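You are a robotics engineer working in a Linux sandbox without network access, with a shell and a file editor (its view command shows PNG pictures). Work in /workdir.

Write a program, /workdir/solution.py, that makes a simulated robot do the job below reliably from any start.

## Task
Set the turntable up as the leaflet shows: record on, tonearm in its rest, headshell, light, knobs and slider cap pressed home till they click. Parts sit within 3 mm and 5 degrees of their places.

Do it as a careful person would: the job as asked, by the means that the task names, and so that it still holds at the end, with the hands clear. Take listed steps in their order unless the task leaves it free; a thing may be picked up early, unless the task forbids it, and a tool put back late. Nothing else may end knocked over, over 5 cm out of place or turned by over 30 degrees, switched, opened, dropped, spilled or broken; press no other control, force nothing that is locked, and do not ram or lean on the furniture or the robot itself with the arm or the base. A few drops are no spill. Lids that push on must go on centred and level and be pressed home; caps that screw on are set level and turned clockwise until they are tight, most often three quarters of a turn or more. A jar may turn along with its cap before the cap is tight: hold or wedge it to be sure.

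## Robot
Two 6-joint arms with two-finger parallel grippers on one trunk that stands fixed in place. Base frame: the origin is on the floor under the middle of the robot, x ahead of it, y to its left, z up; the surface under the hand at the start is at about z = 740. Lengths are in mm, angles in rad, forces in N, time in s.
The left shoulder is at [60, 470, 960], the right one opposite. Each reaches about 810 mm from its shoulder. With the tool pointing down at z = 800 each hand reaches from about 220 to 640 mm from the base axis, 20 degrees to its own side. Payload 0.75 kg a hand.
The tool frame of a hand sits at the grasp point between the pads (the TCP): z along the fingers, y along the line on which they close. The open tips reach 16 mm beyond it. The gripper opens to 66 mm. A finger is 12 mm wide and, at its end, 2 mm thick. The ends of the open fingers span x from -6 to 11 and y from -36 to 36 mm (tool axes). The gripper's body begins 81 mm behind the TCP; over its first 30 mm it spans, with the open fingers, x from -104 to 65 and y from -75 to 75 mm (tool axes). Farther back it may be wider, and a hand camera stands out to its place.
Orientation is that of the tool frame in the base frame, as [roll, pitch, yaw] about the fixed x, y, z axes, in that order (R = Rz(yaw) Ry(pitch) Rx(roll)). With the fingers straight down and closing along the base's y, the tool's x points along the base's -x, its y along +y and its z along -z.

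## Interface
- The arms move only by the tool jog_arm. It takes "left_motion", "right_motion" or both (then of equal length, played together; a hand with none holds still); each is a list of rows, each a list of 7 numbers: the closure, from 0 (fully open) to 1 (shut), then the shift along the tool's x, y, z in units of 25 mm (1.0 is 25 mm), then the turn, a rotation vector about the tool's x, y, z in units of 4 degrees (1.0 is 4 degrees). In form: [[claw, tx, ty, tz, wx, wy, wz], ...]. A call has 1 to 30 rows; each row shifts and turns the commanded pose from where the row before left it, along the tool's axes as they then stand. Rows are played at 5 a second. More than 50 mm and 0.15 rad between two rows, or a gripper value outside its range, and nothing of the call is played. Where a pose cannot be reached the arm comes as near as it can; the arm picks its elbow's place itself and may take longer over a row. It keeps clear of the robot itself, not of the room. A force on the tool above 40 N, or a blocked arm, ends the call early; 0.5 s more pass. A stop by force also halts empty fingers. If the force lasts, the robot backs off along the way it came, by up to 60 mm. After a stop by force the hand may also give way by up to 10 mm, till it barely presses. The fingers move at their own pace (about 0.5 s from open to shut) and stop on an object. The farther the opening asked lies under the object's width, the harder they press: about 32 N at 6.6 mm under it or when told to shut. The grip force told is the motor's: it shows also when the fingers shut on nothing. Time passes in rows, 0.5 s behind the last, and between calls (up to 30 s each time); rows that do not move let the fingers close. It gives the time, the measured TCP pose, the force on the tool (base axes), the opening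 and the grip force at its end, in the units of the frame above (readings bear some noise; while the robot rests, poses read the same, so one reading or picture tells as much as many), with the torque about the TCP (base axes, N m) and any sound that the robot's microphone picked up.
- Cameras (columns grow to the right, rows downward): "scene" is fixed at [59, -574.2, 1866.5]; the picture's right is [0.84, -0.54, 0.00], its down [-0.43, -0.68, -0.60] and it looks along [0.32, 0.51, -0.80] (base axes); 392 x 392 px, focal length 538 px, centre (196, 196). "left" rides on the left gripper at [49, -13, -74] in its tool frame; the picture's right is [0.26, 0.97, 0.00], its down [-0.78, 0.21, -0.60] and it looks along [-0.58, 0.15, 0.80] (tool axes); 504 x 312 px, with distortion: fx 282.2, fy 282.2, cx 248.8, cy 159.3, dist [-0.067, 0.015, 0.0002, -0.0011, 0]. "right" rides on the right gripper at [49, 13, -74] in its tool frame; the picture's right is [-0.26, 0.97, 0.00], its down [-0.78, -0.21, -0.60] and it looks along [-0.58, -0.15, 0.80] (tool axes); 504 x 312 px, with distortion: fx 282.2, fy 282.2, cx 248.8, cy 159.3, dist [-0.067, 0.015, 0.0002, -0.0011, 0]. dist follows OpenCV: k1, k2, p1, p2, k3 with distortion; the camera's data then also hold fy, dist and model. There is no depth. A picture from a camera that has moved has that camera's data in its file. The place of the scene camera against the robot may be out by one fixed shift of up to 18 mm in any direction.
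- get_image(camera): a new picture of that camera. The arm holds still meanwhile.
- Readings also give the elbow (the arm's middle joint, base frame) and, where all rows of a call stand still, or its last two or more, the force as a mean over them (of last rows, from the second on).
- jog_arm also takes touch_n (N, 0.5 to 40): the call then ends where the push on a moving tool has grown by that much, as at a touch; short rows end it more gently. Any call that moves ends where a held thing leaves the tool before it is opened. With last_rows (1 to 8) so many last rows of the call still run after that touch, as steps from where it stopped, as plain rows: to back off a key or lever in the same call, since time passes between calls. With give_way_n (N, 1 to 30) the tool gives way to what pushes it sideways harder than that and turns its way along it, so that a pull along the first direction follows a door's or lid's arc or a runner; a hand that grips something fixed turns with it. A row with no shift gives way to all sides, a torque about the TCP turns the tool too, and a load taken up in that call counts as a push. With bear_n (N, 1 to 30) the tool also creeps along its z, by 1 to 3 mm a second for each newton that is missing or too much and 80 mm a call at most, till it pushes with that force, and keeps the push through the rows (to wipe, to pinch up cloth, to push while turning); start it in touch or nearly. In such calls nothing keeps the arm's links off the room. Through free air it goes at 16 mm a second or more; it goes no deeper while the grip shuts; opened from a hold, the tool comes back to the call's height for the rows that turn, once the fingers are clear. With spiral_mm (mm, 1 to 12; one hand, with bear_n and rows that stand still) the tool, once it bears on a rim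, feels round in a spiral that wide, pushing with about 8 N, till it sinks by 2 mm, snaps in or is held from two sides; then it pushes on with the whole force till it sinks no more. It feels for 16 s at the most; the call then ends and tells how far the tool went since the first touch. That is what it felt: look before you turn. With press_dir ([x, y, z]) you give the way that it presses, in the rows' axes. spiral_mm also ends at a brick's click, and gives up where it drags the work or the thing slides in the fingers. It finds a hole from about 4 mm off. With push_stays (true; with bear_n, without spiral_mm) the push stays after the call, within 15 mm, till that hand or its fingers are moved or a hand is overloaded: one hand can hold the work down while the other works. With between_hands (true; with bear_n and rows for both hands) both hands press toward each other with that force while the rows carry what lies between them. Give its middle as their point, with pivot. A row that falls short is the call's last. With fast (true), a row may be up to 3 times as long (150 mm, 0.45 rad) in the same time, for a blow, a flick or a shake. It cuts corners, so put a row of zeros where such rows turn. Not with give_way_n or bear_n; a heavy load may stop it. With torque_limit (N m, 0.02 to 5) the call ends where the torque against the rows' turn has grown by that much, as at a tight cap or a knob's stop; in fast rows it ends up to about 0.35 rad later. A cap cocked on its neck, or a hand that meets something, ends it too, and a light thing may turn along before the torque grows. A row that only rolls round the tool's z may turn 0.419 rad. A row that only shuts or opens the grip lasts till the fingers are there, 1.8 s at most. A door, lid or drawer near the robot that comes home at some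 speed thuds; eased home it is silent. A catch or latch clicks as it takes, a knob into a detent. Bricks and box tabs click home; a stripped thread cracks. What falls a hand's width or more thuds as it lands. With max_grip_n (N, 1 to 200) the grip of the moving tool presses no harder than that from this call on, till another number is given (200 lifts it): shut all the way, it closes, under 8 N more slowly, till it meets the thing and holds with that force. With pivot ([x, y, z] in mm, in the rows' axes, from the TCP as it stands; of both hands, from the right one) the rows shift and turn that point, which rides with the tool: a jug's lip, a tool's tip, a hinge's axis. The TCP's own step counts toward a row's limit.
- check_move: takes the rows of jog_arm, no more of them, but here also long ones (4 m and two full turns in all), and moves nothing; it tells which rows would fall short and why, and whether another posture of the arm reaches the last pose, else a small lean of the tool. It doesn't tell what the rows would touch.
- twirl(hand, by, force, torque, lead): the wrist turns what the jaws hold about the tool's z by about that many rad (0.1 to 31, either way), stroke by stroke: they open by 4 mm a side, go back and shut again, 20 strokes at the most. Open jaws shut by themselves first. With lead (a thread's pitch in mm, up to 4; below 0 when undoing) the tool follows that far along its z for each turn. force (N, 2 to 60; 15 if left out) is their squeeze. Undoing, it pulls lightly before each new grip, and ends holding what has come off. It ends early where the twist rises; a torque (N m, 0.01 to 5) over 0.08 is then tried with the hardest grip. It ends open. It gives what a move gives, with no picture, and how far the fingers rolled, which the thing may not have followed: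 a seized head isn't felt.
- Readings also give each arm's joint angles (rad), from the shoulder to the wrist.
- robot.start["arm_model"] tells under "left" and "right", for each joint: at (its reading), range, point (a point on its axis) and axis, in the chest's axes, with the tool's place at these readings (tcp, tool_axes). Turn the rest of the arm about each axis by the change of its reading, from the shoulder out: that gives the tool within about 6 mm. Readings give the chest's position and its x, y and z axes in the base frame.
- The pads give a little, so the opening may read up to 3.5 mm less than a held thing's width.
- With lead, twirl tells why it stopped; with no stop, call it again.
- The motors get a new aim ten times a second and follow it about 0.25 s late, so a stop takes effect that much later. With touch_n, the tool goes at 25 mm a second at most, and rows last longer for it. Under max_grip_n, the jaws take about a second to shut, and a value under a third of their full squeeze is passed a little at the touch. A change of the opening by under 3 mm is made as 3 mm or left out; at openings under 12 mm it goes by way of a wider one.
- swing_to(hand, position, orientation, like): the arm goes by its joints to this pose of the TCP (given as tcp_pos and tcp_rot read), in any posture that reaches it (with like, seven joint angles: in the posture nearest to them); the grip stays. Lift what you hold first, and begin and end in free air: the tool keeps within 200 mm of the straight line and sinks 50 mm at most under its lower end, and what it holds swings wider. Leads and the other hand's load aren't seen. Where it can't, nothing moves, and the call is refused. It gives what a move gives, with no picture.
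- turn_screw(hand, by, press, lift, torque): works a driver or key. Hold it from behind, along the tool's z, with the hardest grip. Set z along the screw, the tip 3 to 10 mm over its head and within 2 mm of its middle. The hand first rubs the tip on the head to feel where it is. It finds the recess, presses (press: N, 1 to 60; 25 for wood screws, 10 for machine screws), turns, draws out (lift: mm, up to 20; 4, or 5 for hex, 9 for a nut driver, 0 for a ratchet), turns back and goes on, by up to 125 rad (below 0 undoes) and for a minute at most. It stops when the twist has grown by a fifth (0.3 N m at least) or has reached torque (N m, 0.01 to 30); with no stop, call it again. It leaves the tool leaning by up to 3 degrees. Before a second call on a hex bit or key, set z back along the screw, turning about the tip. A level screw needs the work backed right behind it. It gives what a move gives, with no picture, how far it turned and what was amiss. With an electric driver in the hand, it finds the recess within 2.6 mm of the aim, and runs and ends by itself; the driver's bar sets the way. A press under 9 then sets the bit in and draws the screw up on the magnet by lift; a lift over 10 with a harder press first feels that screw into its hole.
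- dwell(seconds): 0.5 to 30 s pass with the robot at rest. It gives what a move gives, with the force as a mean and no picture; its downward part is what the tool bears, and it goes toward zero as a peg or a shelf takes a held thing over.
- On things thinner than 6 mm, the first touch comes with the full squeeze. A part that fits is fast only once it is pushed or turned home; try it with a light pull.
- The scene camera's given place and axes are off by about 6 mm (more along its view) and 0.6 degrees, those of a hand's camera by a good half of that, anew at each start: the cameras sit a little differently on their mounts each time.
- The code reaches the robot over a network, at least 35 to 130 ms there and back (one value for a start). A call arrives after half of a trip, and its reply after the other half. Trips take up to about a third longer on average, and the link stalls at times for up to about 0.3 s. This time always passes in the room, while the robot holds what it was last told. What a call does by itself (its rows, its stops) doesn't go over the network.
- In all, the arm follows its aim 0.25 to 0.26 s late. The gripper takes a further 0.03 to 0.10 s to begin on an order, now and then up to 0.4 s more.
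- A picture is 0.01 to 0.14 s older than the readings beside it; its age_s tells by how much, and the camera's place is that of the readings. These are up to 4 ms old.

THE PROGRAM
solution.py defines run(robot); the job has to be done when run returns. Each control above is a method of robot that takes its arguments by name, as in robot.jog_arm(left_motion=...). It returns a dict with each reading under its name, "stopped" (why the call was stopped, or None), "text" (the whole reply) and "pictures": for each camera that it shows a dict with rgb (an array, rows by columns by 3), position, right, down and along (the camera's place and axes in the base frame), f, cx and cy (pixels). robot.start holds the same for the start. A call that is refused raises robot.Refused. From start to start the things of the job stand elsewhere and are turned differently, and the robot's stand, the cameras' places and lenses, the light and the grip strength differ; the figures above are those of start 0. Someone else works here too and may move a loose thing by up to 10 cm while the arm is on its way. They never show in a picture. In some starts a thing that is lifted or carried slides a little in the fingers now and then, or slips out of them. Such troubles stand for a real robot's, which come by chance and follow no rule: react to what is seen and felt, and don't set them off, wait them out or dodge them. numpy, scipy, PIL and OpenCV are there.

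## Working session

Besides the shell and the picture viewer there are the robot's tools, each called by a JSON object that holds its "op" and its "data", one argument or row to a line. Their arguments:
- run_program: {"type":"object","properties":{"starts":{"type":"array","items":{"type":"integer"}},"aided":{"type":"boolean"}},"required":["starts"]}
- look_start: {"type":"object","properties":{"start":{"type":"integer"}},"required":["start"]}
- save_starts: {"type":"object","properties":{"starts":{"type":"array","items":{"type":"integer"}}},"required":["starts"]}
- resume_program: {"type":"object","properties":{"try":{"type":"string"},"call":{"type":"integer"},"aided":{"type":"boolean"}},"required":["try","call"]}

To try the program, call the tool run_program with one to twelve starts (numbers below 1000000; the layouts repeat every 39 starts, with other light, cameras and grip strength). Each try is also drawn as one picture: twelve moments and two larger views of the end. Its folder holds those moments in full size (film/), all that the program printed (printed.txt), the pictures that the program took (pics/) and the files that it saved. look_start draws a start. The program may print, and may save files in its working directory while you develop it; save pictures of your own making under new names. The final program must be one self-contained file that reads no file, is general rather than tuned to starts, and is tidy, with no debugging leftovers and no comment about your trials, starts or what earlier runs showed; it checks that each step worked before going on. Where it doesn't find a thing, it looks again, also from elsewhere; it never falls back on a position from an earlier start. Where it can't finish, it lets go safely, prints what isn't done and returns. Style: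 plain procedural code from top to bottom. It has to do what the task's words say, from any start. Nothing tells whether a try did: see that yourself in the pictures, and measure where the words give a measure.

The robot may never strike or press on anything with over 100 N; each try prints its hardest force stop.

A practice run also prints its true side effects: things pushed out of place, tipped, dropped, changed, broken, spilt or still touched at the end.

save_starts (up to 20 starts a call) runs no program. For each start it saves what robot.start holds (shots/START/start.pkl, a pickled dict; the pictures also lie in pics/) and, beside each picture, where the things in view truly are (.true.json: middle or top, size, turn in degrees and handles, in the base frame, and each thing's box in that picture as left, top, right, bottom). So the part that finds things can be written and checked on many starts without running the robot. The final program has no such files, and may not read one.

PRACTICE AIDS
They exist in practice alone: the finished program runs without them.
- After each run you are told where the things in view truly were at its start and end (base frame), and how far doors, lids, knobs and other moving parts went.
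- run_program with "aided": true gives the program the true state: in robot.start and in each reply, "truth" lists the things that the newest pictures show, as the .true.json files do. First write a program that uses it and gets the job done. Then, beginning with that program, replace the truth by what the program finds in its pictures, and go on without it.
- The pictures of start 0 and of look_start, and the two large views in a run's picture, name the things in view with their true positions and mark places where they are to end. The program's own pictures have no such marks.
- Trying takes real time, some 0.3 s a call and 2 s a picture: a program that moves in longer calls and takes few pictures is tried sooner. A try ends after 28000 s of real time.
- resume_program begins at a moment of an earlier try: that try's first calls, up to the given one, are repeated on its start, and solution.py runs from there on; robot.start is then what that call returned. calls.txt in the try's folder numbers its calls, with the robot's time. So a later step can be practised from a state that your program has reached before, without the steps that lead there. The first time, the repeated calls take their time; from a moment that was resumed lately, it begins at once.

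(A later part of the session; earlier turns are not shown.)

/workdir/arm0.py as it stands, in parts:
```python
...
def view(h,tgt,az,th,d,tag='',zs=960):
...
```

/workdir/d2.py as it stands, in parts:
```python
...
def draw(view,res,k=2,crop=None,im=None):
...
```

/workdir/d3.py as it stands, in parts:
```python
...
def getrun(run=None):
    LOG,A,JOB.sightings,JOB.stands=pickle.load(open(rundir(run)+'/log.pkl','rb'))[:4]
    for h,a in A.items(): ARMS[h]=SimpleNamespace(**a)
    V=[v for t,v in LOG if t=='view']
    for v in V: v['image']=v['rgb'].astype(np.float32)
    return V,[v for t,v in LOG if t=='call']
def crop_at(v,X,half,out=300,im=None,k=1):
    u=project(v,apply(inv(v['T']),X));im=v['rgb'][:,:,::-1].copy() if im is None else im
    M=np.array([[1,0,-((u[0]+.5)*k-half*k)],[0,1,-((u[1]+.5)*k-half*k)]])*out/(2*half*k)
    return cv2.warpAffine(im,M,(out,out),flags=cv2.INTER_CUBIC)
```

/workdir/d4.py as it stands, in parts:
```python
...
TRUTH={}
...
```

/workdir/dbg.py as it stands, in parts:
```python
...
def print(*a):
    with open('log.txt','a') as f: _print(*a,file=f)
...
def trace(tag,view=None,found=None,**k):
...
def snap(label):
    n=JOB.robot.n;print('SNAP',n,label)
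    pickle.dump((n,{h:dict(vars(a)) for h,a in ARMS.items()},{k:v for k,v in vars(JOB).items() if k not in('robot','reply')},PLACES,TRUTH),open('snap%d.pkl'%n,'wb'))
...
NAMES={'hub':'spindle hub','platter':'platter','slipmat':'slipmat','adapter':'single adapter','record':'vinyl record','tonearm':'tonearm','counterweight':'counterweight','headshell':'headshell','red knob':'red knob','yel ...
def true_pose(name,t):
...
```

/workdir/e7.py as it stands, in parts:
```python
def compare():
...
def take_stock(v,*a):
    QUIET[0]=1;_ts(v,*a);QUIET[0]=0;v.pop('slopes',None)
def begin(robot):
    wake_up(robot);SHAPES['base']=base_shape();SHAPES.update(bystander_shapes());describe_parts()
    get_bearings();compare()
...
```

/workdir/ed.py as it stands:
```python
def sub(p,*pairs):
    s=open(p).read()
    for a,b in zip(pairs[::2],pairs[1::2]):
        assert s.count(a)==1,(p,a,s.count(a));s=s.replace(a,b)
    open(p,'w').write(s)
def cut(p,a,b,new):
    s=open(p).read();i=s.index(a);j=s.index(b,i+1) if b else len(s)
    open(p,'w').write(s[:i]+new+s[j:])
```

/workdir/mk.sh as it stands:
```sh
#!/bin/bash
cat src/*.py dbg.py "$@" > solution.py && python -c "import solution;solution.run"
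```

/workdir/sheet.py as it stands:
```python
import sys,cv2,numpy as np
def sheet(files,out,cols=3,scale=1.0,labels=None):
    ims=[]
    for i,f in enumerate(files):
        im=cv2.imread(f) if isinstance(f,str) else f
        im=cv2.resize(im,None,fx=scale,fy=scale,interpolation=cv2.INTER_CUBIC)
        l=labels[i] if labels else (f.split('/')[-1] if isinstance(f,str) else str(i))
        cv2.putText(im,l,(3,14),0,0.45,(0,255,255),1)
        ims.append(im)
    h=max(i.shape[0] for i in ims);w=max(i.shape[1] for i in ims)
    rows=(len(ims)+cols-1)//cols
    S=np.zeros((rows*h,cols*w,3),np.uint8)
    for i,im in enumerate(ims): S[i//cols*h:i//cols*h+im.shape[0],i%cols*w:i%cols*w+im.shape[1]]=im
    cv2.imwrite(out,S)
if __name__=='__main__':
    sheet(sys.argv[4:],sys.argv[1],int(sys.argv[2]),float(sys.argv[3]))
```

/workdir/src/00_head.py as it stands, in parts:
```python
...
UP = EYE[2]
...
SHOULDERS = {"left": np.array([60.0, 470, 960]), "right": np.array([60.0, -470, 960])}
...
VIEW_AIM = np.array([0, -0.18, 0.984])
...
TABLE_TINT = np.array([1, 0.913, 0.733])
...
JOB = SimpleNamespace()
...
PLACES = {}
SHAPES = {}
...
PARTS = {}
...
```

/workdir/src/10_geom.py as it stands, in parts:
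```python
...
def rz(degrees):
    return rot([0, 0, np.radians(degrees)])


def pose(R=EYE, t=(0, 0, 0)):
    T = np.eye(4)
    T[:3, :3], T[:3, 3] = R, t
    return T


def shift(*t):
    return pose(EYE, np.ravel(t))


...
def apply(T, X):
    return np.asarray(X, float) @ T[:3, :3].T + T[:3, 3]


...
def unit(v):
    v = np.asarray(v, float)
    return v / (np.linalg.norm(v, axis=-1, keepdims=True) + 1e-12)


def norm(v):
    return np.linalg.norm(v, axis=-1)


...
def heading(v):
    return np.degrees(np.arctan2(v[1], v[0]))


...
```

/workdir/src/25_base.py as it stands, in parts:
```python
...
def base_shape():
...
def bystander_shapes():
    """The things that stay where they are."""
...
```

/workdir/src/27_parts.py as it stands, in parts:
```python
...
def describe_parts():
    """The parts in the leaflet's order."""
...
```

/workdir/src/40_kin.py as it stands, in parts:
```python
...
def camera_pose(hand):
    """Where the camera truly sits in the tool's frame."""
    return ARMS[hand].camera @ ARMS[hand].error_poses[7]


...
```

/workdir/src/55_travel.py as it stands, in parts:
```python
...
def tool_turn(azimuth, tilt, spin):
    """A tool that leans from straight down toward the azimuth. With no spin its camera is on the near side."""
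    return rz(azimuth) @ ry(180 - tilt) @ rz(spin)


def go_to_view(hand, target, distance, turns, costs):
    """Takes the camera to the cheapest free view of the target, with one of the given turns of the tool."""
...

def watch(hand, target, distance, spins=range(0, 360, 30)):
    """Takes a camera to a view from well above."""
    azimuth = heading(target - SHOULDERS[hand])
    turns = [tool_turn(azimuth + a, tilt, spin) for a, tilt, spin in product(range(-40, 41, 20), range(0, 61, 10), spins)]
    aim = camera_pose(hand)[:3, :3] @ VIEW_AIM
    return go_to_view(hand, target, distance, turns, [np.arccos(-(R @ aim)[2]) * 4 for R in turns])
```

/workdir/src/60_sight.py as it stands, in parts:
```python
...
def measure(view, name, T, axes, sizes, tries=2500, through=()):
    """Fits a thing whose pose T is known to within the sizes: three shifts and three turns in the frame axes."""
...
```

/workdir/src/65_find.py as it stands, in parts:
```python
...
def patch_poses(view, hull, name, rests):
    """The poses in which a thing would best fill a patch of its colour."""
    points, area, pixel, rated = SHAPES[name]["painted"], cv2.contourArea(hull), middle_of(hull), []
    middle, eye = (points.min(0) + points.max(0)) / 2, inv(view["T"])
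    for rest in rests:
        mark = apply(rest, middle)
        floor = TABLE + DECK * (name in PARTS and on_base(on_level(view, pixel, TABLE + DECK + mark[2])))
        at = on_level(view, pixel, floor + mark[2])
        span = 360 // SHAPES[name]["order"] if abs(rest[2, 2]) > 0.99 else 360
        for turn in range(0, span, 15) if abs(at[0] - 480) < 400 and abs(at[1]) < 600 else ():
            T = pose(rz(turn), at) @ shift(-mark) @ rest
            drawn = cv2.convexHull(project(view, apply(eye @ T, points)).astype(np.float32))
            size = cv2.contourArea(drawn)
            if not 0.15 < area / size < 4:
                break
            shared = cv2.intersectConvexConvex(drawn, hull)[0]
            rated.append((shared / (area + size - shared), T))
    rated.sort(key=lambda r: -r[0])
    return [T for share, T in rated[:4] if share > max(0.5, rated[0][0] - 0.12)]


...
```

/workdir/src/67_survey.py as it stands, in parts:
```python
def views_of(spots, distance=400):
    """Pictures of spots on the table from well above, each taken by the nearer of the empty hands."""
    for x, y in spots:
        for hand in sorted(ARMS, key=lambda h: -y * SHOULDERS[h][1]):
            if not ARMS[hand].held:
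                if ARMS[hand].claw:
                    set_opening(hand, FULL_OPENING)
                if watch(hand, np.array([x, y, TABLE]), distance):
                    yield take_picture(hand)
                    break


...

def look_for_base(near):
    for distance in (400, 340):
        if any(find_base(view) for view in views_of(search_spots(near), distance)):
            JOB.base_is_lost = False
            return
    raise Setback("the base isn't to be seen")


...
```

```bash
cd /workdir && cat dbg.py; echo ------; cat e4.py; echo -----; cat e7.py; echo -----; cat ed.py; echo ----; cat sv.py; echo ----; cat d3.py d4.py; cat lg.sh sm.sh
```

```text
# ================= development aids
import pickle, time
QUIET=[0];LOG=[];TRUTH={}
_print=print
def print(*a):
    with open('log.txt','a') as f: _print(*a,file=f)
np.set_printoptions(precision=2,suppress=True,linewidth=200)
def fmt(x):
    if isinstance(x,np.ndarray): return '['+' '.join('%.1f'%(v*(57.3 if len(x)==6 and i>2 and fmt.rad else 1)) for i,v in enumerate(x))+']'
    return '%.1f'%x if isinstance(x,float) else str(x)
def trace(tag,view=None,found=None,**k):
    head='%4d %4.0f '%(JOB.robot.n,JOB.reply['clock'])
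    if tag=='plan':
        lean=lambda T:np.degrees(np.arccos(-T[2,2]))
        print(head+'PLAN %s %.1f'%(k['name'],k['cost']-LEG_COST*len(k['legs'])),'+'.join('%s%s%.0f/%.0f(%s)'%(l.hand[0].upper(),'*'*int(l.start.askew),lean(l.start.tool),lean(l.end.tool),'cam below' if l.end.tool[2,0]<0 else 'cam above') for l in k['legs']));return
    o=[]
    if QUIET[0] and found is not None and tag!='base': return
    for a,b in k.items(): fmt.rad=a in('miss','change');o.append(a+' '+fmt(b))
    if found is not None: o.insert(0,'v%d support %.2f count %d surprise %.1f'%(view['i'],found['support'],found['count'],found.get('surprise',0)));view.setdefault('fits',[]).append((tag,found))
    print(head+tag,*o)
def snap(label):
    n=JOB.robot.n;print('SNAP',n,label)
    pickle.dump((n,{h:dict(vars(a)) for h,a in ARMS.items()},{k:v for k,v in vars(JOB).items() if k not in('robot','reply')},PLACES,TRUTH),open('snap%d.pkl'%n,'wb'))
def restore(robot,path):
    n,A,J,P,T=pickle.load(open(path,'rb'));robot.n=n;JOB.robot=robot;vars(JOB).update(J);PLACES.update(P);TRUTH.update(T)
    for h,a in A.items(): ARMS[h]=SimpleNamespace(**{'aim_is_sure':True,**a})
    JOB.snaps=0
    SHAPES['base']=base_shape();SHAPES.update(bystander_shapes());describe_parts();take_readings(robot.start)
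class Spy:
    def __init__(s,r): s.r=r;s.start=r.start;s.Refused=r.Refused;s.n=0;s.note(r.start)
    def note(s,r):
        for t in r.get('truth') or []:
            old=TRUTH.get(t['name']);mine=[k for k,v in NAMES.items() if v==t['name']]
            if old and t['name']!=NAMES.get(getattr(JOB,'part',None)):
                d=np.subtract(t['centre'],old['centre'])
                if norm(d)>2.5: print('     MOVED',s.n,t['name'],d,'turn %.0f'%wrap(t['yaw']-old['yaw']),'tilt',t['tilt'])
            TRUTH[t['name']]=t
    def __getattr__(s,name):
        def f(**k):
            r=getattr(s.r,name)(**k);s.note(r);s.n+=1
            if name=='check_move': return r
            extra=[l for l in r['text'].split('\n') if not l.startswith(('clock','left','right','chest','truth')) and name!='get_image']
            extra=[l for l in extra if 'since the first touch' not in l]
            if extra or r['stopped']: print('     call',s.n,name,*[e[:150] for e in extra or [r['stopped']]],r.get('heard',''))
            LOG.append(('call',dict(n=s.n,name=name,args=k,r={a:b for a,b in r.items() if a not in('pictures','text')})))
            return r
        return f
_mv=make_view
def make_view(hand,picture):
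    v=_mv(hand,picture);v['n']=JOB.robot.n;v['i']=sum(t=='view' for t,_ in LOG);v['truth']=dict(TRUTH);v['places']=dict(PLACES);v['cam']=camera_pose(hand)
    for t,o in LOG:
        if t=='view' and 'live' in o and o['i']<v['i']-1: o.pop('live').pop('slopes',None)
    LOG.append(('view',dict({a:b for a,b in v.items() if a!='image'},fits=v.setdefault('fits',[]),live=v)));return v
def save():
    for t,v in LOG:
        if t=='view':
            v.pop('live',None)
    import resource;print('RSS',resource.getrusage(0).ru_maxrss//1000,'CPU %.0f'%time.process_time())
    pickle.dump((LOG,{h:dict(vars(a)) for h,a in ARMS.items()},JOB.sightings,JOB.stands),open('log.pkl','wb'))
NAMES={'hub':'spindle hub','platter':'platter','slipmat':'slipmat','adapter':'single adapter','record':'vinyl record','tonearm':'tonearm','counterweight':'counterweight','headshell':'headshell','red knob':'red knob','yellow knob':'yellow knob','blue knob':'blue knob','cap':'slider cap','light':'target light','rack':'record rack','tray':'parts block','leaflet':'leaflet','base':'turntable base'}
def true_pose(name,t):
    y=t['yaw'];c=np.array(t['centre']);R=rz(y)
    if name in('base','rack','tray','leaflet'): return pose(R,[c[0],c[1],TABLE])
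    if name=='platter': R=rz(y+30)
    if t['tilt']>45:
        if name in('slipmat','record','counterweight'): R=rz(y)@rx(90)
        if name=='cap': R=rz(y+90)@rx(90)@rz(90)
        if name=='light': R=rz(y+90)@rx(90)
    m=SHAPES[name]['middle']*([0,1,1] if name=='headshell' else 1)
    T=pose(R,c-R@m)
    low=apply(T,SHAPES[name]['points'])[:,2].min()
    if abs(low-TABLE)<2: T[2,3]+=TABLE-low
    return T
def true_off(name):
    if NAMES[name] not in TRUTH: return
    B=true_pose('base',TRUTH['turntable base']);t=TRUTH[NAMES[name]];m=SHAPES[name]['middle']*([0,1,1] if name=='headshell' else 1)
    print('     TRUE',name,apply(inv(B),t['centre'])-apply(PARTS[name].seat,m),'tilt',t['tilt'],'yaw %.0f'%wrap(t['yaw']-TRUTH['turntable base']['yaw']))
def run(robot):
    robot=Spy(robot)
    try: job(robot)
    finally: save()
_swing=swing
def swing(hand,q,h=3):
    try: _swing(hand,q,h)
    except Setback as e:
        if 'refused' in str(e) and h==0:
            arm=ARMS[hand];P=tool_pose(hand,np.linspace(arm.aim,q,9),true=False)
            print('REFUSED',arm.q,q,ARMS[OTHER[hand]].q,P[:,:3,3].round().tolist())
            print(JOB.robot.check_move(**{hand+'_motion':[[0.0,*(step_of(inv(a)@b)/ROW_UNITS).tolist()] for a,b in zip(P,P[1:])]})['text'])
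        raise
_play=play
def play(hand,aims,rest=3,**o):
    arm=ARMS[hand];a,q=arm.aim.copy(),arm.q.copy();r=_play(hand,aims,rest,**o)
    LOG.append(('play',dict(n=JOB.robot.n,hand=hand,a0=a,q0=q,a1=arm.aim.copy(),q1=arm.q.copy(),rows=len(aims),o=o,bias=arm.bias.copy(),force=arm.force)));return r
------
import os
def job(robot):
    R=open('/workdir/resume.txt').read().split()
    if R: restore(robot,'/workdir/runs/%s/snap%s.pkl'%(R[0],R[1]));names=list(PARTS)[int(R[2]):int(R[3])]
    else: begin(robot);names=list(PARTS)
    for name in names:
        snap(name);JOB.part=name
        for k in range(4):
            if not holder(name): from_truth([name])
            try: fit_part(name);true_off(name);break
            except Setback as e:
                print('SETBACK',e);h=holder(name)
                try:
                    if h and 'blocked' in str(e) and k<3: continue
                    if h:
                        print('width',ARMS[h].width);true_off(name)
                        if ARMS[h].width>3 and k<2: continue
                        ARMS[h].held=None;set_opening(h,66)
                    for h in ARMS: park(h)
                    robot.get_image(camera='scene');true_off(name)
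                    for h in ARMS:
                        watch(h,apply(PLACES['base'],(0,0,0)),380);take_picture(h);park(h)
                    from_truth([n for n in NAMES if n not in JOB.seated])
                except Setback as e: print('SETBACK 2',e);return
    JOB.part=None
    for h in ARMS: park(h)
    robot.get_image(camera='scene')
    for name in names: true_off(name)
    snap('end')
-----
def compare():
    D=shift(PLACES['base'][:3,3]-true_pose('base',TRUTH['turntable base'])[:3,3]);o=[]
    for k,v in NAMES.items():
        if k not in PLACES: o.append(k.upper()+' MISSING');continue
        if v not in TRUTH: continue
        T=D@true_pose(k,TRUTH[v]);m=SHAPES[k]['middle'];d=norm(apply(T,m)-apply(PLACES[k],m))
        a=min(angle_between(T@S,PLACES[k]) for S in (PARTS[k].turns if k in PARTS else [np.eye(4),pose(rz(180))]))
        o.append('%s %.0f/%.0f(%.0f)%s'%(k[:5],d,a,JOB.evidence.get(k,0),' BAD' if d>6 or a>9 else ''))
    print('SURVEY',', '.join(o))
_ts=take_stock
def take_stock(v,*a):
    QUIET[0]=1;_ts(v,*a);QUIET[0]=0;v.pop('slopes',None)
def begin(robot):
    wake_up(robot);SHAPES['base']=base_shape();SHAPES.update(bystander_shapes());describe_parts()
    get_bearings();compare()
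def job(robot):
    begin(robot);snap('end')
-----
def sub(p,*pairs):
    s=open(p).read()
    for a,b in zip(pairs[::2],pairs[1::2]):
        assert s.count(a)==1,(p,a,s.count(a));s=s.replace(a,b)
    open(p,'w').write(s)
def cut(p,a,b,new):
    s=open(p).read();i=s.index(a);j=s.index(b,i+1) if b else len(s)
    open(p,'w').write(s[:i]+new+s[j:])
----
# sv.py run view:name ... -> crops with fits drawn
from d4 import *
run=sys.argv[1];V,C=getrun(run)
if not PARTS: SHAPES['base']=base_shape();SHAPES.update(bystander_shapes());describe_parts()
ims=[];lab=[]
for a in sys.argv[2:]:
    i,_,name=a.partition(':');v=V[int(i)]
    if not name:
        im=None
        for tag,f in v.get('fits',[]): im=draw(v,f,2,im=im)
        ims.append(cv2.resize(v['rgb'][:,:,::-1],None,fx=2,fy=2,interpolation=cv2.INTER_CUBIC) if im is None else im);lab.append(a);continue
    tag,f=[x for x in v['fits'] if x[0].startswith(name)][-1]
    X=apply(f['T'],SHAPES[tag]['middle']);half=max(25,1.4*SHAPES[tag]['radius']*v['f']/X[2])
    ims.append(crop_at(v,apply(v['T'],X),half,330,draw(v,f,4),4));lab.append(a)
big=ims[0].shape[1]>400
sheet(ims,'v/a.png',(2 if len(ims)>1 else 1) if big else min(4,len(ims)),0.65 if big and len(ims)>1 else 1,lab)
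----
import pickle,json,glob,time,sys
exec(''.join(open(f).read() for f in sorted(glob.glob('src/*.py'))))
from show import rundir,sheet
np.set_printoptions(precision=2,suppress=True,linewidth=200)
exec('def draw'+open('d2.py').read().split('def draw')[1])
def trace(*a,**k): pass
def getrun(run=None):
    LOG,A,JOB.sightings,JOB.stands=pickle.load(open(rundir(run)+'/log.pkl','rb'))[:4]
    for h,a in A.items(): ARMS[h]=SimpleNamespace(**a)
    V=[v for t,v in LOG if t=='view']
    for v in V: v['image']=v['rgb'].astype(np.float32)
    return V,[v for t,v in LOG if t=='call']
def crop_at(v,X,half,out=300,im=None,k=1):
    u=project(v,apply(inv(v['T']),X));im=v['rgb'][:,:,::-1].copy() if im is None else im
    M=np.array([[1,0,-((u[0]+.5)*k-half*k)],[0,1,-((u[1]+.5)*k-half*k)]])*out/(2*half*k)
    return cv2.warpAffine(im,M,(out,out),flags=cv2.INTER_CUBIC)
from d3 import *
exec(open('truthmap.py').read())
TRUTH={}
def load_snap(run,n):
    n,A,J,P,T=pickle.load(open(rundir(run)+'/snap%d.pkl'%n,'rb'));vars(JOB).update(J);PLACES.clear();PLACES.update(P);TRUTH.update(T)
    for h,a in A.items(): ARMS[h]=SimpleNamespace(**a)
    if not PARTS: SHAPES['base']=base_shape();SHAPES.update(bystander_shapes());describe_parts()
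def why(hand,q):
    c,r=arm_spheres(hand,q[None]);o={'floor/trunk':clearance(c,r,list(PLACES))[0]}
    for k in PLACES: o[k]=clearance(c,r,[j for j in PLACES if j!=k],table=False)[0]
    o['all']=arm_clearance(hand,q[None])[0]
    return {k:round(float(v),1) for k,v in o.items() if v<25}
#!/bin/bash
# lg.sh run [pattern]
d=$(ls -d runs/$(printf %03d ${1%%_*})_start*${2:-} | head -1); cat $d/log.txt | cut -c1-190
#!/bin/bash
for d in runs/$(printf %03d $1)_start${2:-*}; do echo "== $d"; grep -E "${3:-SETBACK|MOVED|TRUE|call|press|stuck|Error}" $d/log.txt | cut -c1-150; tail -3 $d/printed.txt; done
```

```bash
cd /workdir && ./lg.sh 36 0 | tail -60; ls runs | tail; ls shots | head -50; cat p0.py; cat show.py
```

```text
   3    4 base v2 support 0.96 count 535 surprise 2.4
   7   10 base v3 support 0.96 count 521 surprise 1.7
  10   13 base v4 support 0.97 count 597 surprise 0.8
  13   17 base v5 support 0.96 count 490 surprise 1.2
  16   20 base v6 support 0.97 count 499 surprise 0.6
  19   23 base v7 support 0.94 count 446 surprise 0.6
  22   26 base v8 support 0.97 count 525 surprise 0.5
  27   33 base v9 support 0.91 count 554 surprise 2.7
  30   36 base v10 support 0.92 count 521 surprise 1.2
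  34   41 base v11 support 0.91 count 507 surprise 1.1
  38   45 base v12 support 0.90 count 547 surprise 1.4
  41   48 base v13 support 0.93 count 458 surprise 0.6
  44   50 base v14 support 0.94 count 461 surprise 0.5
  48   56 base v15 support 0.96 count 470 surprise 0.5
SURVEY hub 1/1(102), platt 3/32(243) BAD, SLIPMAT MISSING, adapt 2/2(64), RECORD MISSING, tonea 1/3(48), count 2/1(25), heads 3/0(50), red k 3/3(25), yello 2/3(31), blue  3/5(31), cap 1/180(
SNAP 90 end
RSS 173 CPU 34
032_start34
033_start34
034_start0
034_start5
035_start1
035_start2
035_start3
035_start5
036_start0
036_start7
0
1
10
11
12
13
14
15
16
17
18
19
2
20
21
22
23
24
25
26
27
28
29
3
30
31
32
33
34
35
36
37
38
39
4
5
6
7
8
9
from d3 import *
exec(open('truthmap.py').read())
def load_start(n):
    st=pickle.load(open(f'shots/{n}/start.pkl','rb'));T={}
    for f in glob.glob(f'shots/{n}/pics/*.true.json'):
        for t in json.load(open(f))['things']: T[t['name']]=t
    return st,T
def setup(n):
    st,T=load_start(n);wake_up(SimpleNamespace(start=st))
    if not PARTS: SHAPES['base']=base_shape();SHAPES.update(bystander_shapes());describe_parts()
    for k,v in NAMES.items():
        if v in T: PLACES[k]=true_pose(k,T[v])
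    return st,T
if __name__=='__main__':
    import d3
    def tr(tag,name,cost,legs):
        lean=lambda T:np.degrees(np.arccos(-T[2,2]))
        print('%s %.0f'%(name[:4],cost-LEG_COST*len(legs)),'+'.join('%s%s%.0f/%.0f'%(l.hand[0].upper(),'*'*int(l.start.askew),lean(l.start.tool),lean(l.end.tool)) for l in legs),end=' | ')
    d3.trace=tr
    for n in map(int,sys.argv[1:]):
        setup(n);t0=time.time();print(n,PLACES['base'][:2,3],'%.0f'%heading(PLACES['base'][:3,0]),end=': ')
        for k in PARTS:
            if k in PLACES:
                try: plan_legs(k)
                except Setback as e: pass
            else: print(k,'unseen',end=' | ')
            PLACES[k]=PLACES['base']@PARTS[k].seat
        print('%.0fs'%(time.time()-t0),flush=True)
import sys,pickle,glob,cv2,numpy as np
from sheet import sheet
def last(): return sorted(glob.glob('runs/*'),key=lambda s:int(s.split('/')[1].split('_')[0]))[-1]
def rundir(run):
    if not run: return last()
    a=str(run).split('_')
    return glob.glob(f'runs/{int(a[0]):03d}_start'+(a[1] if len(a)>1 else '*'))[0]
def load(run=None):
    d=rundir(run)
    return pickle.load(open(d+'/log.pkl','rb'))
def pics(L): return [d for t,d in L if t=='pic']
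def show(P,out,cols=3,scale=1.3,crop=None):
    ims=[p['pic']['rgb'][:,:,::-1].copy() for p in P]
    if crop: ims=[i[crop[1]:crop[3],crop[0]:crop[2]] for i in ims]
    sheet(ims,out,cols,scale,[p['tag'] for p in P])
```

View /workdir/start0/pics/000_scene.png

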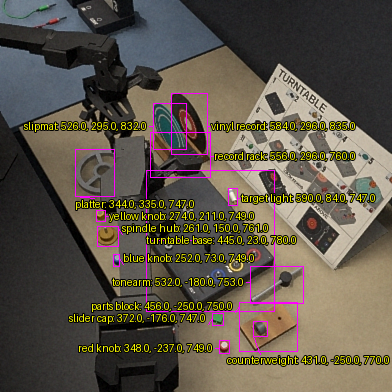

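```bash
cd /workdir && cat > /tmp/a.py <<'E'
from d4 import *
V,C=getrun('36_0')
ims=[v['rgb'][:,:,::-1].copy() for v in V[16:]]
sheet(ims,'v/a.png',3,0.9,['%d %s %s'%(v['i'],v['hand'],v['T'][:3,3].round()) for v in V[16:]])
print(len(V))
E
python /tmp/a.py 2>&1 || (cp /tmp/a.py tmp_a.py && python tmp_a.py)
```

```text
30
```

View /workdir/v/a.png

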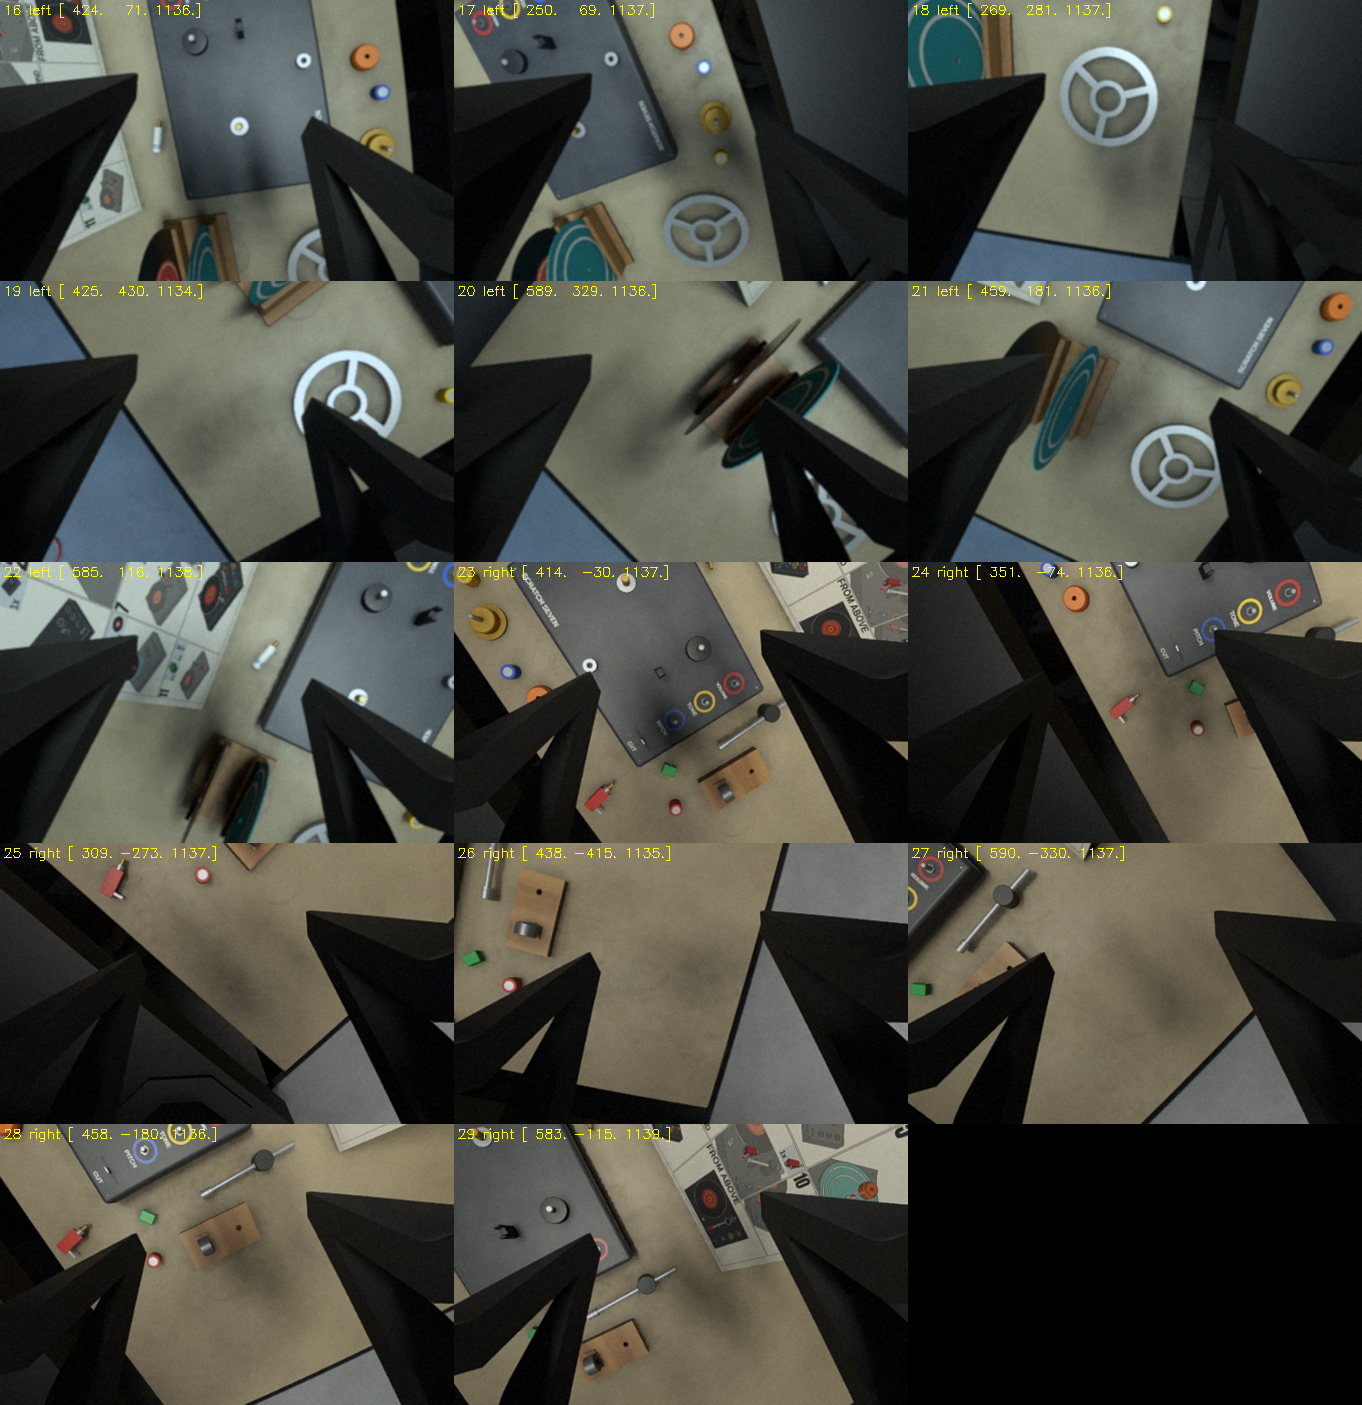

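```bash
cd /workdir && cat > s1.py <<'E'
# s1.py run : replay take_stock
from d4 import *
import d3
def prep(run):
    V,C=getrun(run)
    if not PARTS: SHAPES['base']=base_shape();SHAPES.update(bystander_shapes());describe_parts()
    JOB.seated={};JOB.evidence={};JOB.bare_table=np.zeros((0,2));JOB.table_colour=140*TABLE_TINT
    PLACES.clear();PLACES['base']=JOB.stands[-1];TRUTH.clear();TRUTH.update(V[-1]['truth'])
    for v in V: v['fits']=[]
    return V
exec('def compare'+open('e7.py').read().split('def compare')[1].split('_ts=')[0])
if __name__=='__main__':
    V=prep(sys.argv[1])
    def tr(tag,view,found):
        view['fits'].append((tag,found))
        if tag in sys.argv[2:]: print('  v',view['i'],tag,'%.2f %d ev %.0f'%(found['support'],found['count'],found['evidence']),(view['T']@found['T'])[:3,3].round())
    d3.trace=tr
    for v in V[16:]: take_stock(v);v.pop('slopes',None)
    compare()
E
python s1.py 36_0 slipmat record rack light platter
```

```text
  v 16 platter 0.38 95 ev -2 [713. 157. 740.]
  v 16 platter 0.38 95 ev -2 [713. 158. 740.]
  v 16 platter 0.34 85 ev -5 [713. 157. 740.]
  v 16 platter 0.35 88 ev -5 [713. 157. 740.]
  v 16 light 0.62 53 ev 12 [584.  69. 747.]
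  v 16 light 0.44 48 ev 2 [594. 109. 747.]
  v 17 platter 0.24 598 ev -96 [ 94. 117. 740.]
  v 17 platter 0.24 599 ev -98 [ 95. 117. 740.]
  v 17 platter 0.24 593 ev -96 [ 96. 114. 740.]
  v 17 platter 0.23 588 ev -101 [ 93. 112. 740.]
  v 17 light 0.34 46 ev -3 [316. 330. 747.]
  v 17 light 0.42 49 ev 1 [353. 314. 747.]
  v 17 light 0.39 46 ev -0 [317. 322. 747.]
  v 17 light 0.26 45 ev -6 [361. 323. 747.]
  v 17 light 0.44 48 ev 2 [344. 269. 746.]
  v 17 light 0.44 49 ev 2 [305. 279. 746.]
  v 17 light 0.45 49 ev 2 [349. 271. 746.]
  v 17 light 0.43 47 ev 2 [307. 277. 746.]
  v 17 light 0.13 55 ev -15 [306.  87. 747.]
  v 17 light 0.10 54 ev -16 [287. 123. 747.]
  v 17 light 0.09 55 ev -17 [282. 118. 747.]
  v 17 light 0.12 54 ev -15 [311.  91. 747.]
  v 17 light 0.23 40 ev -7 [328.  31. 747.]
  v 17 light 0.24 43 ev -7 [323.  70. 747.]
  v 17 light 0.27 44 ev -6 [323.  72. 747.]
  v 17 light 0.25 39 ev -6 [328.  31. 747.]
  v 18 platter 0.87 520 ev 243 [337. 335. 740.]
  v 18 platter 0.85 521 ev 234 [337. 335. 740.]
  v 18 platter 0.85 521 ev 235 [337. 335. 740.]
  v 18 platter 0.86 521 ev 242 [337. 335. 740.]
  v 19 platter 0.84 398 ev 174 [336. 334. 739.]
  v 19 platter 0.28 357 ev -41 [322. 329. 739.]
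  v 19 platter 0.30 353 ev -36 [322. 331. 739.]
  v 19 platter 0.31 352 ev -33 [322. 332. 740.]
  v 19 platter 0.28 339 ev -39 [322. 329. 739.]
  v 20 platter 0.00 11 ev 0 [335. 333. 740.]
  v 20 platter 0.28 533 ev -65 [485. 142. 787.]
  v 20 platter 0.26 537 ev -73 [485. 142. 787.]
  v 20 platter 0.26 487 ev -67 [486. 138. 787.]
  v 20 platter 0.25 551 ev -82 [485. 142. 787.]
  v 20 light 0.20 34 ev -7 [643. 158. 747.]
  v 20 light 0.23 24 ev -4 [663. 196. 747.]
  v 21 platter 0.85 461 ev 207 [337. 335. 740.]
  v 21 platter 0.84 463 ev 203 [337. 335. 741.]
  v 21 platter 0.83 463 ev 197 [337. 335. 741.]
  v 21 platter 0.84 463 ev 203 [337. 335. 741.]
  v 21 platter 0.86 460 ev 213 [337. 335. 741.]
  v 21 platter 0.16 516 ev -123 [413. 122. 787.]
  v 21 platter 0.16 510 ev -122 [413. 122. 787.]
  v 21 platter 0.17 498 ev -115 [413. 122. 787.]
  v 21 platter 0.16 496 ev -119 [413. 122. 787.]
  v 21 light 0.68 66 ev 19 [343. 102. 794.]
  v 21 light 0.61 66 ev 14 [342. 142. 794.]
  v 21 light 0.00 0 ev 0 [661. 189. 747.]
  v 21 light 0.00 0 ev 0 [700. 199. 747.]
  v 21 light 0.00 0 ev 0 [663. 184. 747.]
  v 21 light 0.00 0 ev 0 [698. 204. 747.]
  v 22 platter 0.95 47 ev 26 [335. 335. 740.]
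  v 22 light 0.00 0 ev 0 [371. 291. 747.]
  v 22 light 0.35 38 ev -2 [399. 317. 747.]
  v 22 light 0.00 0 ev 0 [395. 323. 747.]
  v 22 light 0.00 0 ev 0 [375. 288. 747.]
  v 22 light 0.47 57 ev 4 [590. 108. 747.]
  v 22 light 0.68 54 ev 15 [581.  69. 747.]
  v 23 platter 0.00 0 ev 0 [337. 335. 740.]
  v 23 light 0.79 21 ev 8 [823. -43. 747.]
  v 23 light 0.57 30 ev 5 [782. -40. 747.]
  v 23 light 0.71 24 ev 7 [823. -43. 747.]
  v 23 light 0.54 30 ev 4 [782. -41. 747.]
  v 24 platter 0.00 0 ev 0 [337. 335. 740.]
  v 24 platter 0.25 434 ev -65 [440. -97. 789.]
  v 24 platter 0.26 454 ev -64 [ 440. -106.  787.]
  v 24 platter 0.23 392 ev -67 [ 440. -107.  787.]
  v 24 platter 0.26 448 ev -63 [ 440. -107.  787.]
  v 24 light 0.13 71 ev -19 [371. -20. 794.]
  v 24 light 0.11 73 ev -21 [332. -12. 794.]
  v 24 light 0.12 69 ev -19 [367. -25. 794.]
  v 24 light 0.17 65 ev -15 [334.  -5. 794.]
  v 25 platter 0.00 0 ev 0 [337. 335. 740.]
  v 26 platter 0.00 0 ev 0 [337. 335. 740.]
  v 27 platter 0.00 0 ev 0 [337. 335. 740.]
  v 28 platter 0.00 0 ev 0 [337. 335. 740.]
  v 29 platter 0.00 0 ev 0 [337. 335. 740.]
  v 29 light 0.00 0 ev 0 [ 683. -209.  747.]
  v 29 light 0.00 0 ev 0 [ 712. -180.  747.]
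  v 29 light 0.00 0 ev 0 [ 680. -204.  747.]
  v 29 light 0.00 0 ev 0 [ 715. -184.  747.]
  v 29 light 0.00 0 ev 0 [ 765. -229.  747.]
  v 29 light 0.00 0 ev 0 [ 754. -190.  747.]
  v 29 light 0.00 0 ev 0 [ 760. -229.  747.]
  v 29 light 0.00 0 ev 0 [ 760. -189.  747.]
SURVEY hub 1/1(102), platt 3/32(243) BAD, SLIPMAT MISSING, adapt 2/2(64), RECORD MISSING, tonea 1/3(48), count 2/1(25), heads 3/0(50), red k 3/3(25), yello 2/3(31), blue  3/5(31), cap 1/180(22) BAD, LIGHT MISSING, RACK MISSING, tray 2/0(75), leafl 5/0(38), base 0/0(0)
```

```bash
cd /workdir && cat > tmp_a.py <<'E'
from s1 import *
V=prep('36_0')
ims=[]
D=shift(PLACES['base'][:3,3]-true_pose('base',TRUTH['turntable base'])[:3,3])
print(TRUTH['target light'],TRUTH['slider cap'])
for name,ii in (('light',(16,22)),('cap',(23,24,28))):
  T=D@true_pose(name,TRUTH[NAMES[name]])
  for i in ii:
    v=V[i]
    ims.append(crop_at(v,apply(T,SHAPES[name]['middle']),30,300))
    for flip in (0,180):
        m=apply(T,SHAPES[name]['middle']);T2=shift(m)@pose(rz(flip))@shift(-m)@T
        f=measure(v,name,T2,shift(m),[3,3,1,.008,.008,.1]);print(name,i,flip,f.support,f.evidence,f.T[:3,3])
        ims.append(crop_at(v,m,30,300,draw(v,f.fit,4),4))
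sheet(ims,'v/a.png',3,1)
E
python tmp_a.py
```

```text
{'name': 'target light', 'centre': [590.0, 84.0, 747.0], 'size': [14.0, 14.0, 51.0], 'yaw': 75.0, 'tilt': 90, 'foot_top_z': [740.0, 754.0]} {'name': 'slider cap', 'centre': [372.0, -176.0, 747.0], 'size': [14.0, 22.0, 17.0], 'yaw': 38.0, 'tilt': 90, 'foot_top_z': [740.0, 754.0]}
light 16 0 0.5627170687212664 8.298570930957794 [584.18  69.28 746.87]
light 16 180 0.3558877399739097 -2.249725103378296 [590.98  95.37 746.9 ]
light 22 0 0.6523220294288227 14.130034297704697 [581.29  68.77 746.79]
light 22 180 0.41987061243165624 1.0928839445114136 [588.96 101.99 746.71]
cap 23 0 0.75 14.000000655651093 [ 361.22 -184.4   747.33]
cap 23 180 0.9354838709677419 16.60000067949295 [ 374.28 -174.39  747.28]
cap 24 0 1.0 16.80000066757202 [ 361.41 -185.37  747.34]
cap 24 180 1.0 16.80000066757202 [ 374.65 -174.67  747.36]
cap 28 0 0.8409090909090909 19.40000084042549 [ 361.46 -183.56  747.41]
cap 28 180 0.9696969696969697 18.80000075697899 [ 374.47 -173.33  747.36]
```

View /workdir/v/a.png

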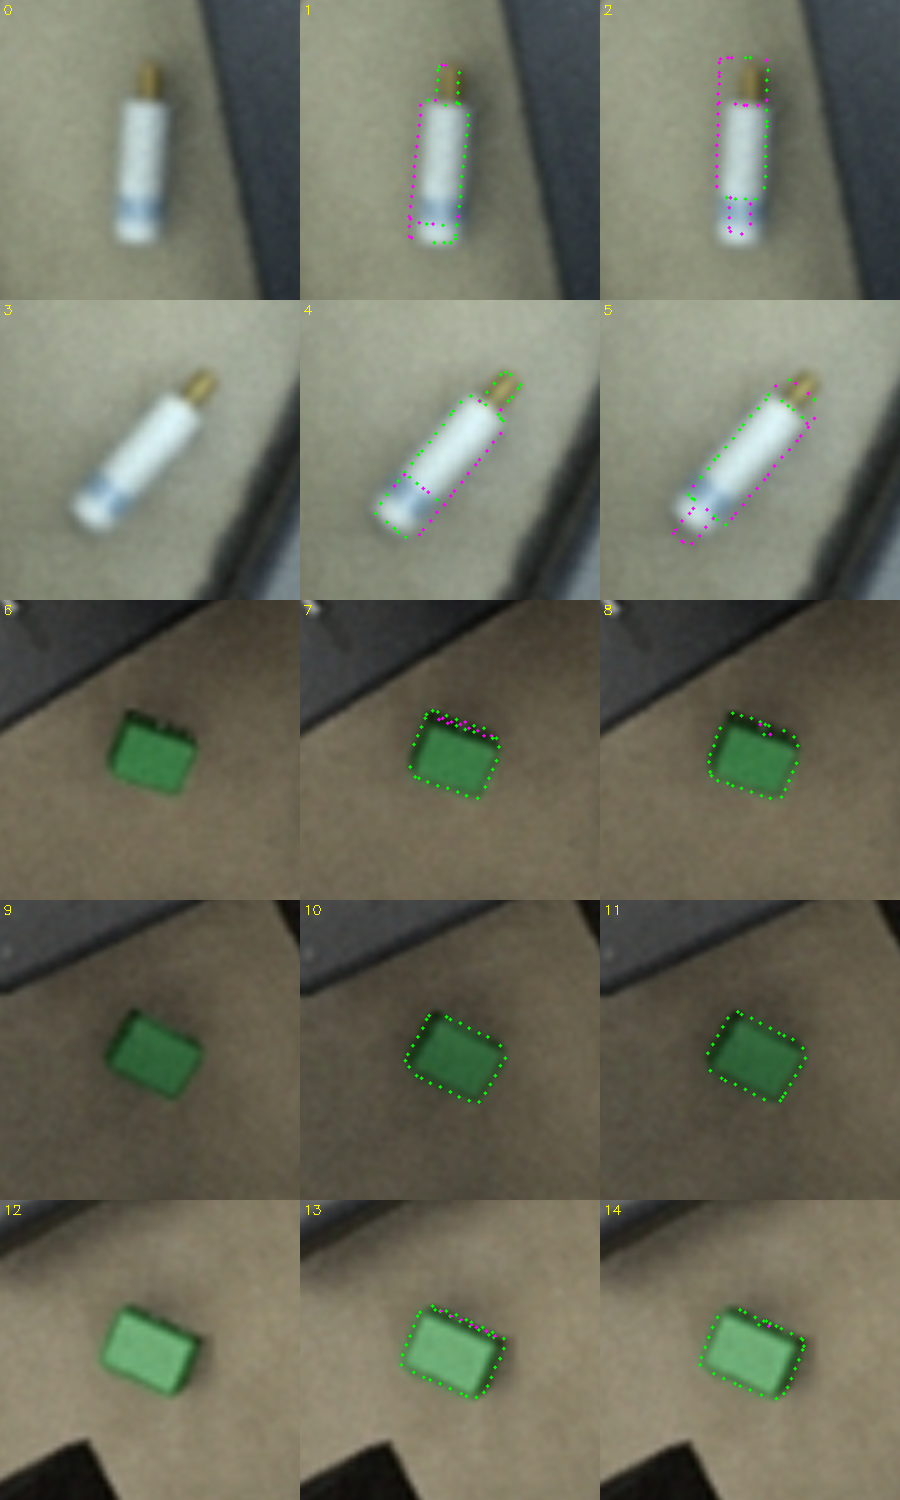

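```bash
cd /workdir && cat > tmp_a.py <<'E'
from ed import *
sub('src/65_find.py','''        span = 360 // SHAPES[name]["order"] if abs(rest[2, 2]) > 0.99 else 360
        for turn in range(0, span, 15) if abs(at[0] - 480) < 400 and abs(at[1]) < 600 else ():
''','''        span = 360 // SHAPES[name]["order"] if abs(rest[2, 2]) > 0.99 else 360
        share = area / np.pi / (view["f"] * norm(points - middle).max() / apply(eye, at)[2]) ** 2
        for turn in range(0, span, 15) if abs(at[0] - 480) < 330 and abs(at[1]) < 600 and 0.04 < share < 1.7 else ():
''','''            size = cv2.contourArea(drawn)
            if not 0.15 < area / size < 4:
                break
            shared = cv2.intersectConvexConvex(drawn, hull)[0]
            rated.append((shared / (area + size - shared), T))
''','''            shared = cv2.intersectConvexConvex(drawn, hull)[0]
            rated.append((shared / (area + cv2.contourArea(drawn) - shared), T))
''')
cut('src/55_travel.py','def watch(',None,'''def watch(hand, target, distance, line=-UP):
    """Takes a camera to a view of the target that is as nearly along the line as can be."""
    azimuth = heading(target - SHOULDERS[hand])
    turns = np.array([tool_turn(azimuth + a, tilt, spin)
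                      for a, tilt, spin in product(range(-40, 41, 20), range(0, 61, 10), range(0, 360, 30))])
    return go_to_view(hand, target, distance, turns, 4 * np.arccos(turns @ camera_pose(hand)[:3, :3] @ VIEW_AIM @ unit(line)))


''')
sub('src/67_survey.py','def views_of(spots, distance=400):','def views_of(spots, distance=400, line=-UP):',
'TABLE]), distance):','TABLE]), distance, line):',
'''def look_for_base(''','''def tell_ends_apart(name):
    """Looks closely at both ends of a lying part, to tell its top from its foot."""
    middle = apply(PLACES[name], SHAPES[name]["middle"])
    poses, votes = [PLACES[name], shift(middle) @ pose(rz(180)) @ shift(-middle) @ PLACES[name]], np.zeros(2)
    for side in (1, -1):
        for view in views_of([middle[:2]], 200, side * poses[0][:3, 2] - UP):
            votes += [measure(view, name, T, shift(middle), [3, 3, 1, 0.008, 0.008, 0.08]).evidence for T in poses]
    trace("ends", votes=votes)
    PLACES[name] = poses[votes.argmax()]


def look_for_base(''')
sub('e7.py',"begin(robot);snap('end')","""begin(robot)
    for k in ('cap','light'):
        if k not in PLACES: PLACES[k]=true_pose(k,TRUTH[NAMES[k]])
        tell_ends_apart(k)
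    compare();snap('end')""")
E
python tmp_a.py; python s1.py 36_0 slipmat record rack; python s1.py 36_7; ./mk.sh e7.py
```

```text
  v 21 slipmat 0.73 634 ev 210 [519. 296. 831.]
  v 21 slipmat 0.73 634 ev 210 [521. 296. 831.]
  v 21 rack 0.44 298 ev 13 [551. 295. 740.]
  v 21 rack 0.21 376 ev -72 [492. 294. 739.]
  v 21 slipmat 0.73 633 ev 210 [521. 296. 830.]
  v 21 slipmat 0.73 634 ev 210 [519. 296. 831.]
  v 21 slipmat 0.73 634 ev 210 [521. 296. 831.]
  v 22 slipmat 0.57 368 ev 61 [519. 295. 831.]
  v 22 rack 0.51 390 ev 41 [548. 295. 741.]
  v 22 rack 0.22 322 ev -57 [489. 293. 739.]
  v 22 slipmat 0.57 368 ev 61 [519. 295. 831.]
  v 23 slipmat 0.00 0 ev 0 [521. 296. 831.]
  v 23 rack 0.00 0 ev 0 [549. 296. 739.]
  v 23 rack 0.00 0 ev 0 [491. 295. 739.]
  v 23 slipmat 0.00 0 ev 0 [521. 296. 831.]
  v 24 slipmat 0.00 0 ev 0 [521. 296. 831.]
  v 24 rack 0.00 0 ev 0 [549. 296. 739.]
  v 24 rack 0.00 0 ev 0 [491. 295. 739.]
  v 24 slipmat 0.00 0 ev 0 [521. 296. 831.]
  v 25 slipmat 0.00 0 ev 0 [521. 296. 831.]
  v 25 rack 0.00 0 ev 0 [549. 296. 739.]
  v 25 rack 0.00 0 ev 0 [491. 295. 739.]
  v 25 slipmat 0.00 0 ev 0 [521. 296. 831.]
  v 26 slipmat 0.00 0 ev 0 [521. 296. 831.]
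  v 26 rack 0.00 0 ev 0 [549. 296. 739.]
  v 26 rack 0.00 0 ev 0 [491. 295. 739.]
  v 26 slipmat 0.00 0 ev 0 [521. 296. 831.]
  v 27 slipmat 0.00 0 ev 0 [521. 296. 831.]
  v 27 rack 0.00 0 ev 0 [549. 296. 739.]
  v 27 rack 0.00 0 ev 0 [491. 295. 739.]
  v 27 slipmat 0.00 0 ev 0 [521. 296. 831.]
  v 28 slipmat 0.00 0 ev 0 [521. 296. 831.]
  v 28 rack 0.00 0 ev 0 [549. 296. 739.]
  v 28 rack 0.00 0 ev 0 [491. 295. 739.]
  v 28 slipmat 0.00 0 ev 0 [521. 296. 831.]
  v 29 slipmat 0.00 0 ev 0 [521. 296. 831.]
  v 29 rack 0.00 0 ev 0 [549. 296. 739.]
  v 29 rack 0.00 0 ev 0 [491. 295. 739.]
  v 29 slipmat 0.00 0 ev 0 [521. 296. 831.]
SURVEY hub 1/1(102), platt 3/32(243) BAD, slipm 3/1(210), adapt 2/2(64), RECORD MISSING, tonea 1/3(48), count 2/1(25), heads 3/0(50), red k 3/3(25), yello 2/3(31), blue  3/5(31), cap 1/180(22) BAD, LIGHT MISSING, RACK MISSING, tray 2/0(75), leafl 5/0(38), base 0/0(0)
SURVEY hub 2/4(104), platt 1/0(282), slipm 2/0(272), adapt 1/2(55), recor 2/1(78), tonea 1/0(66), count 1/0(30), heads 1/0(43), red k 1/5(26), yello 1/3(25), blue  1/1(25), cap 1/180(18) BAD, light 1/1(28), rack 3/0(96), tray 2/0(74), leafl 4/0(37), base 0/0(0)
```

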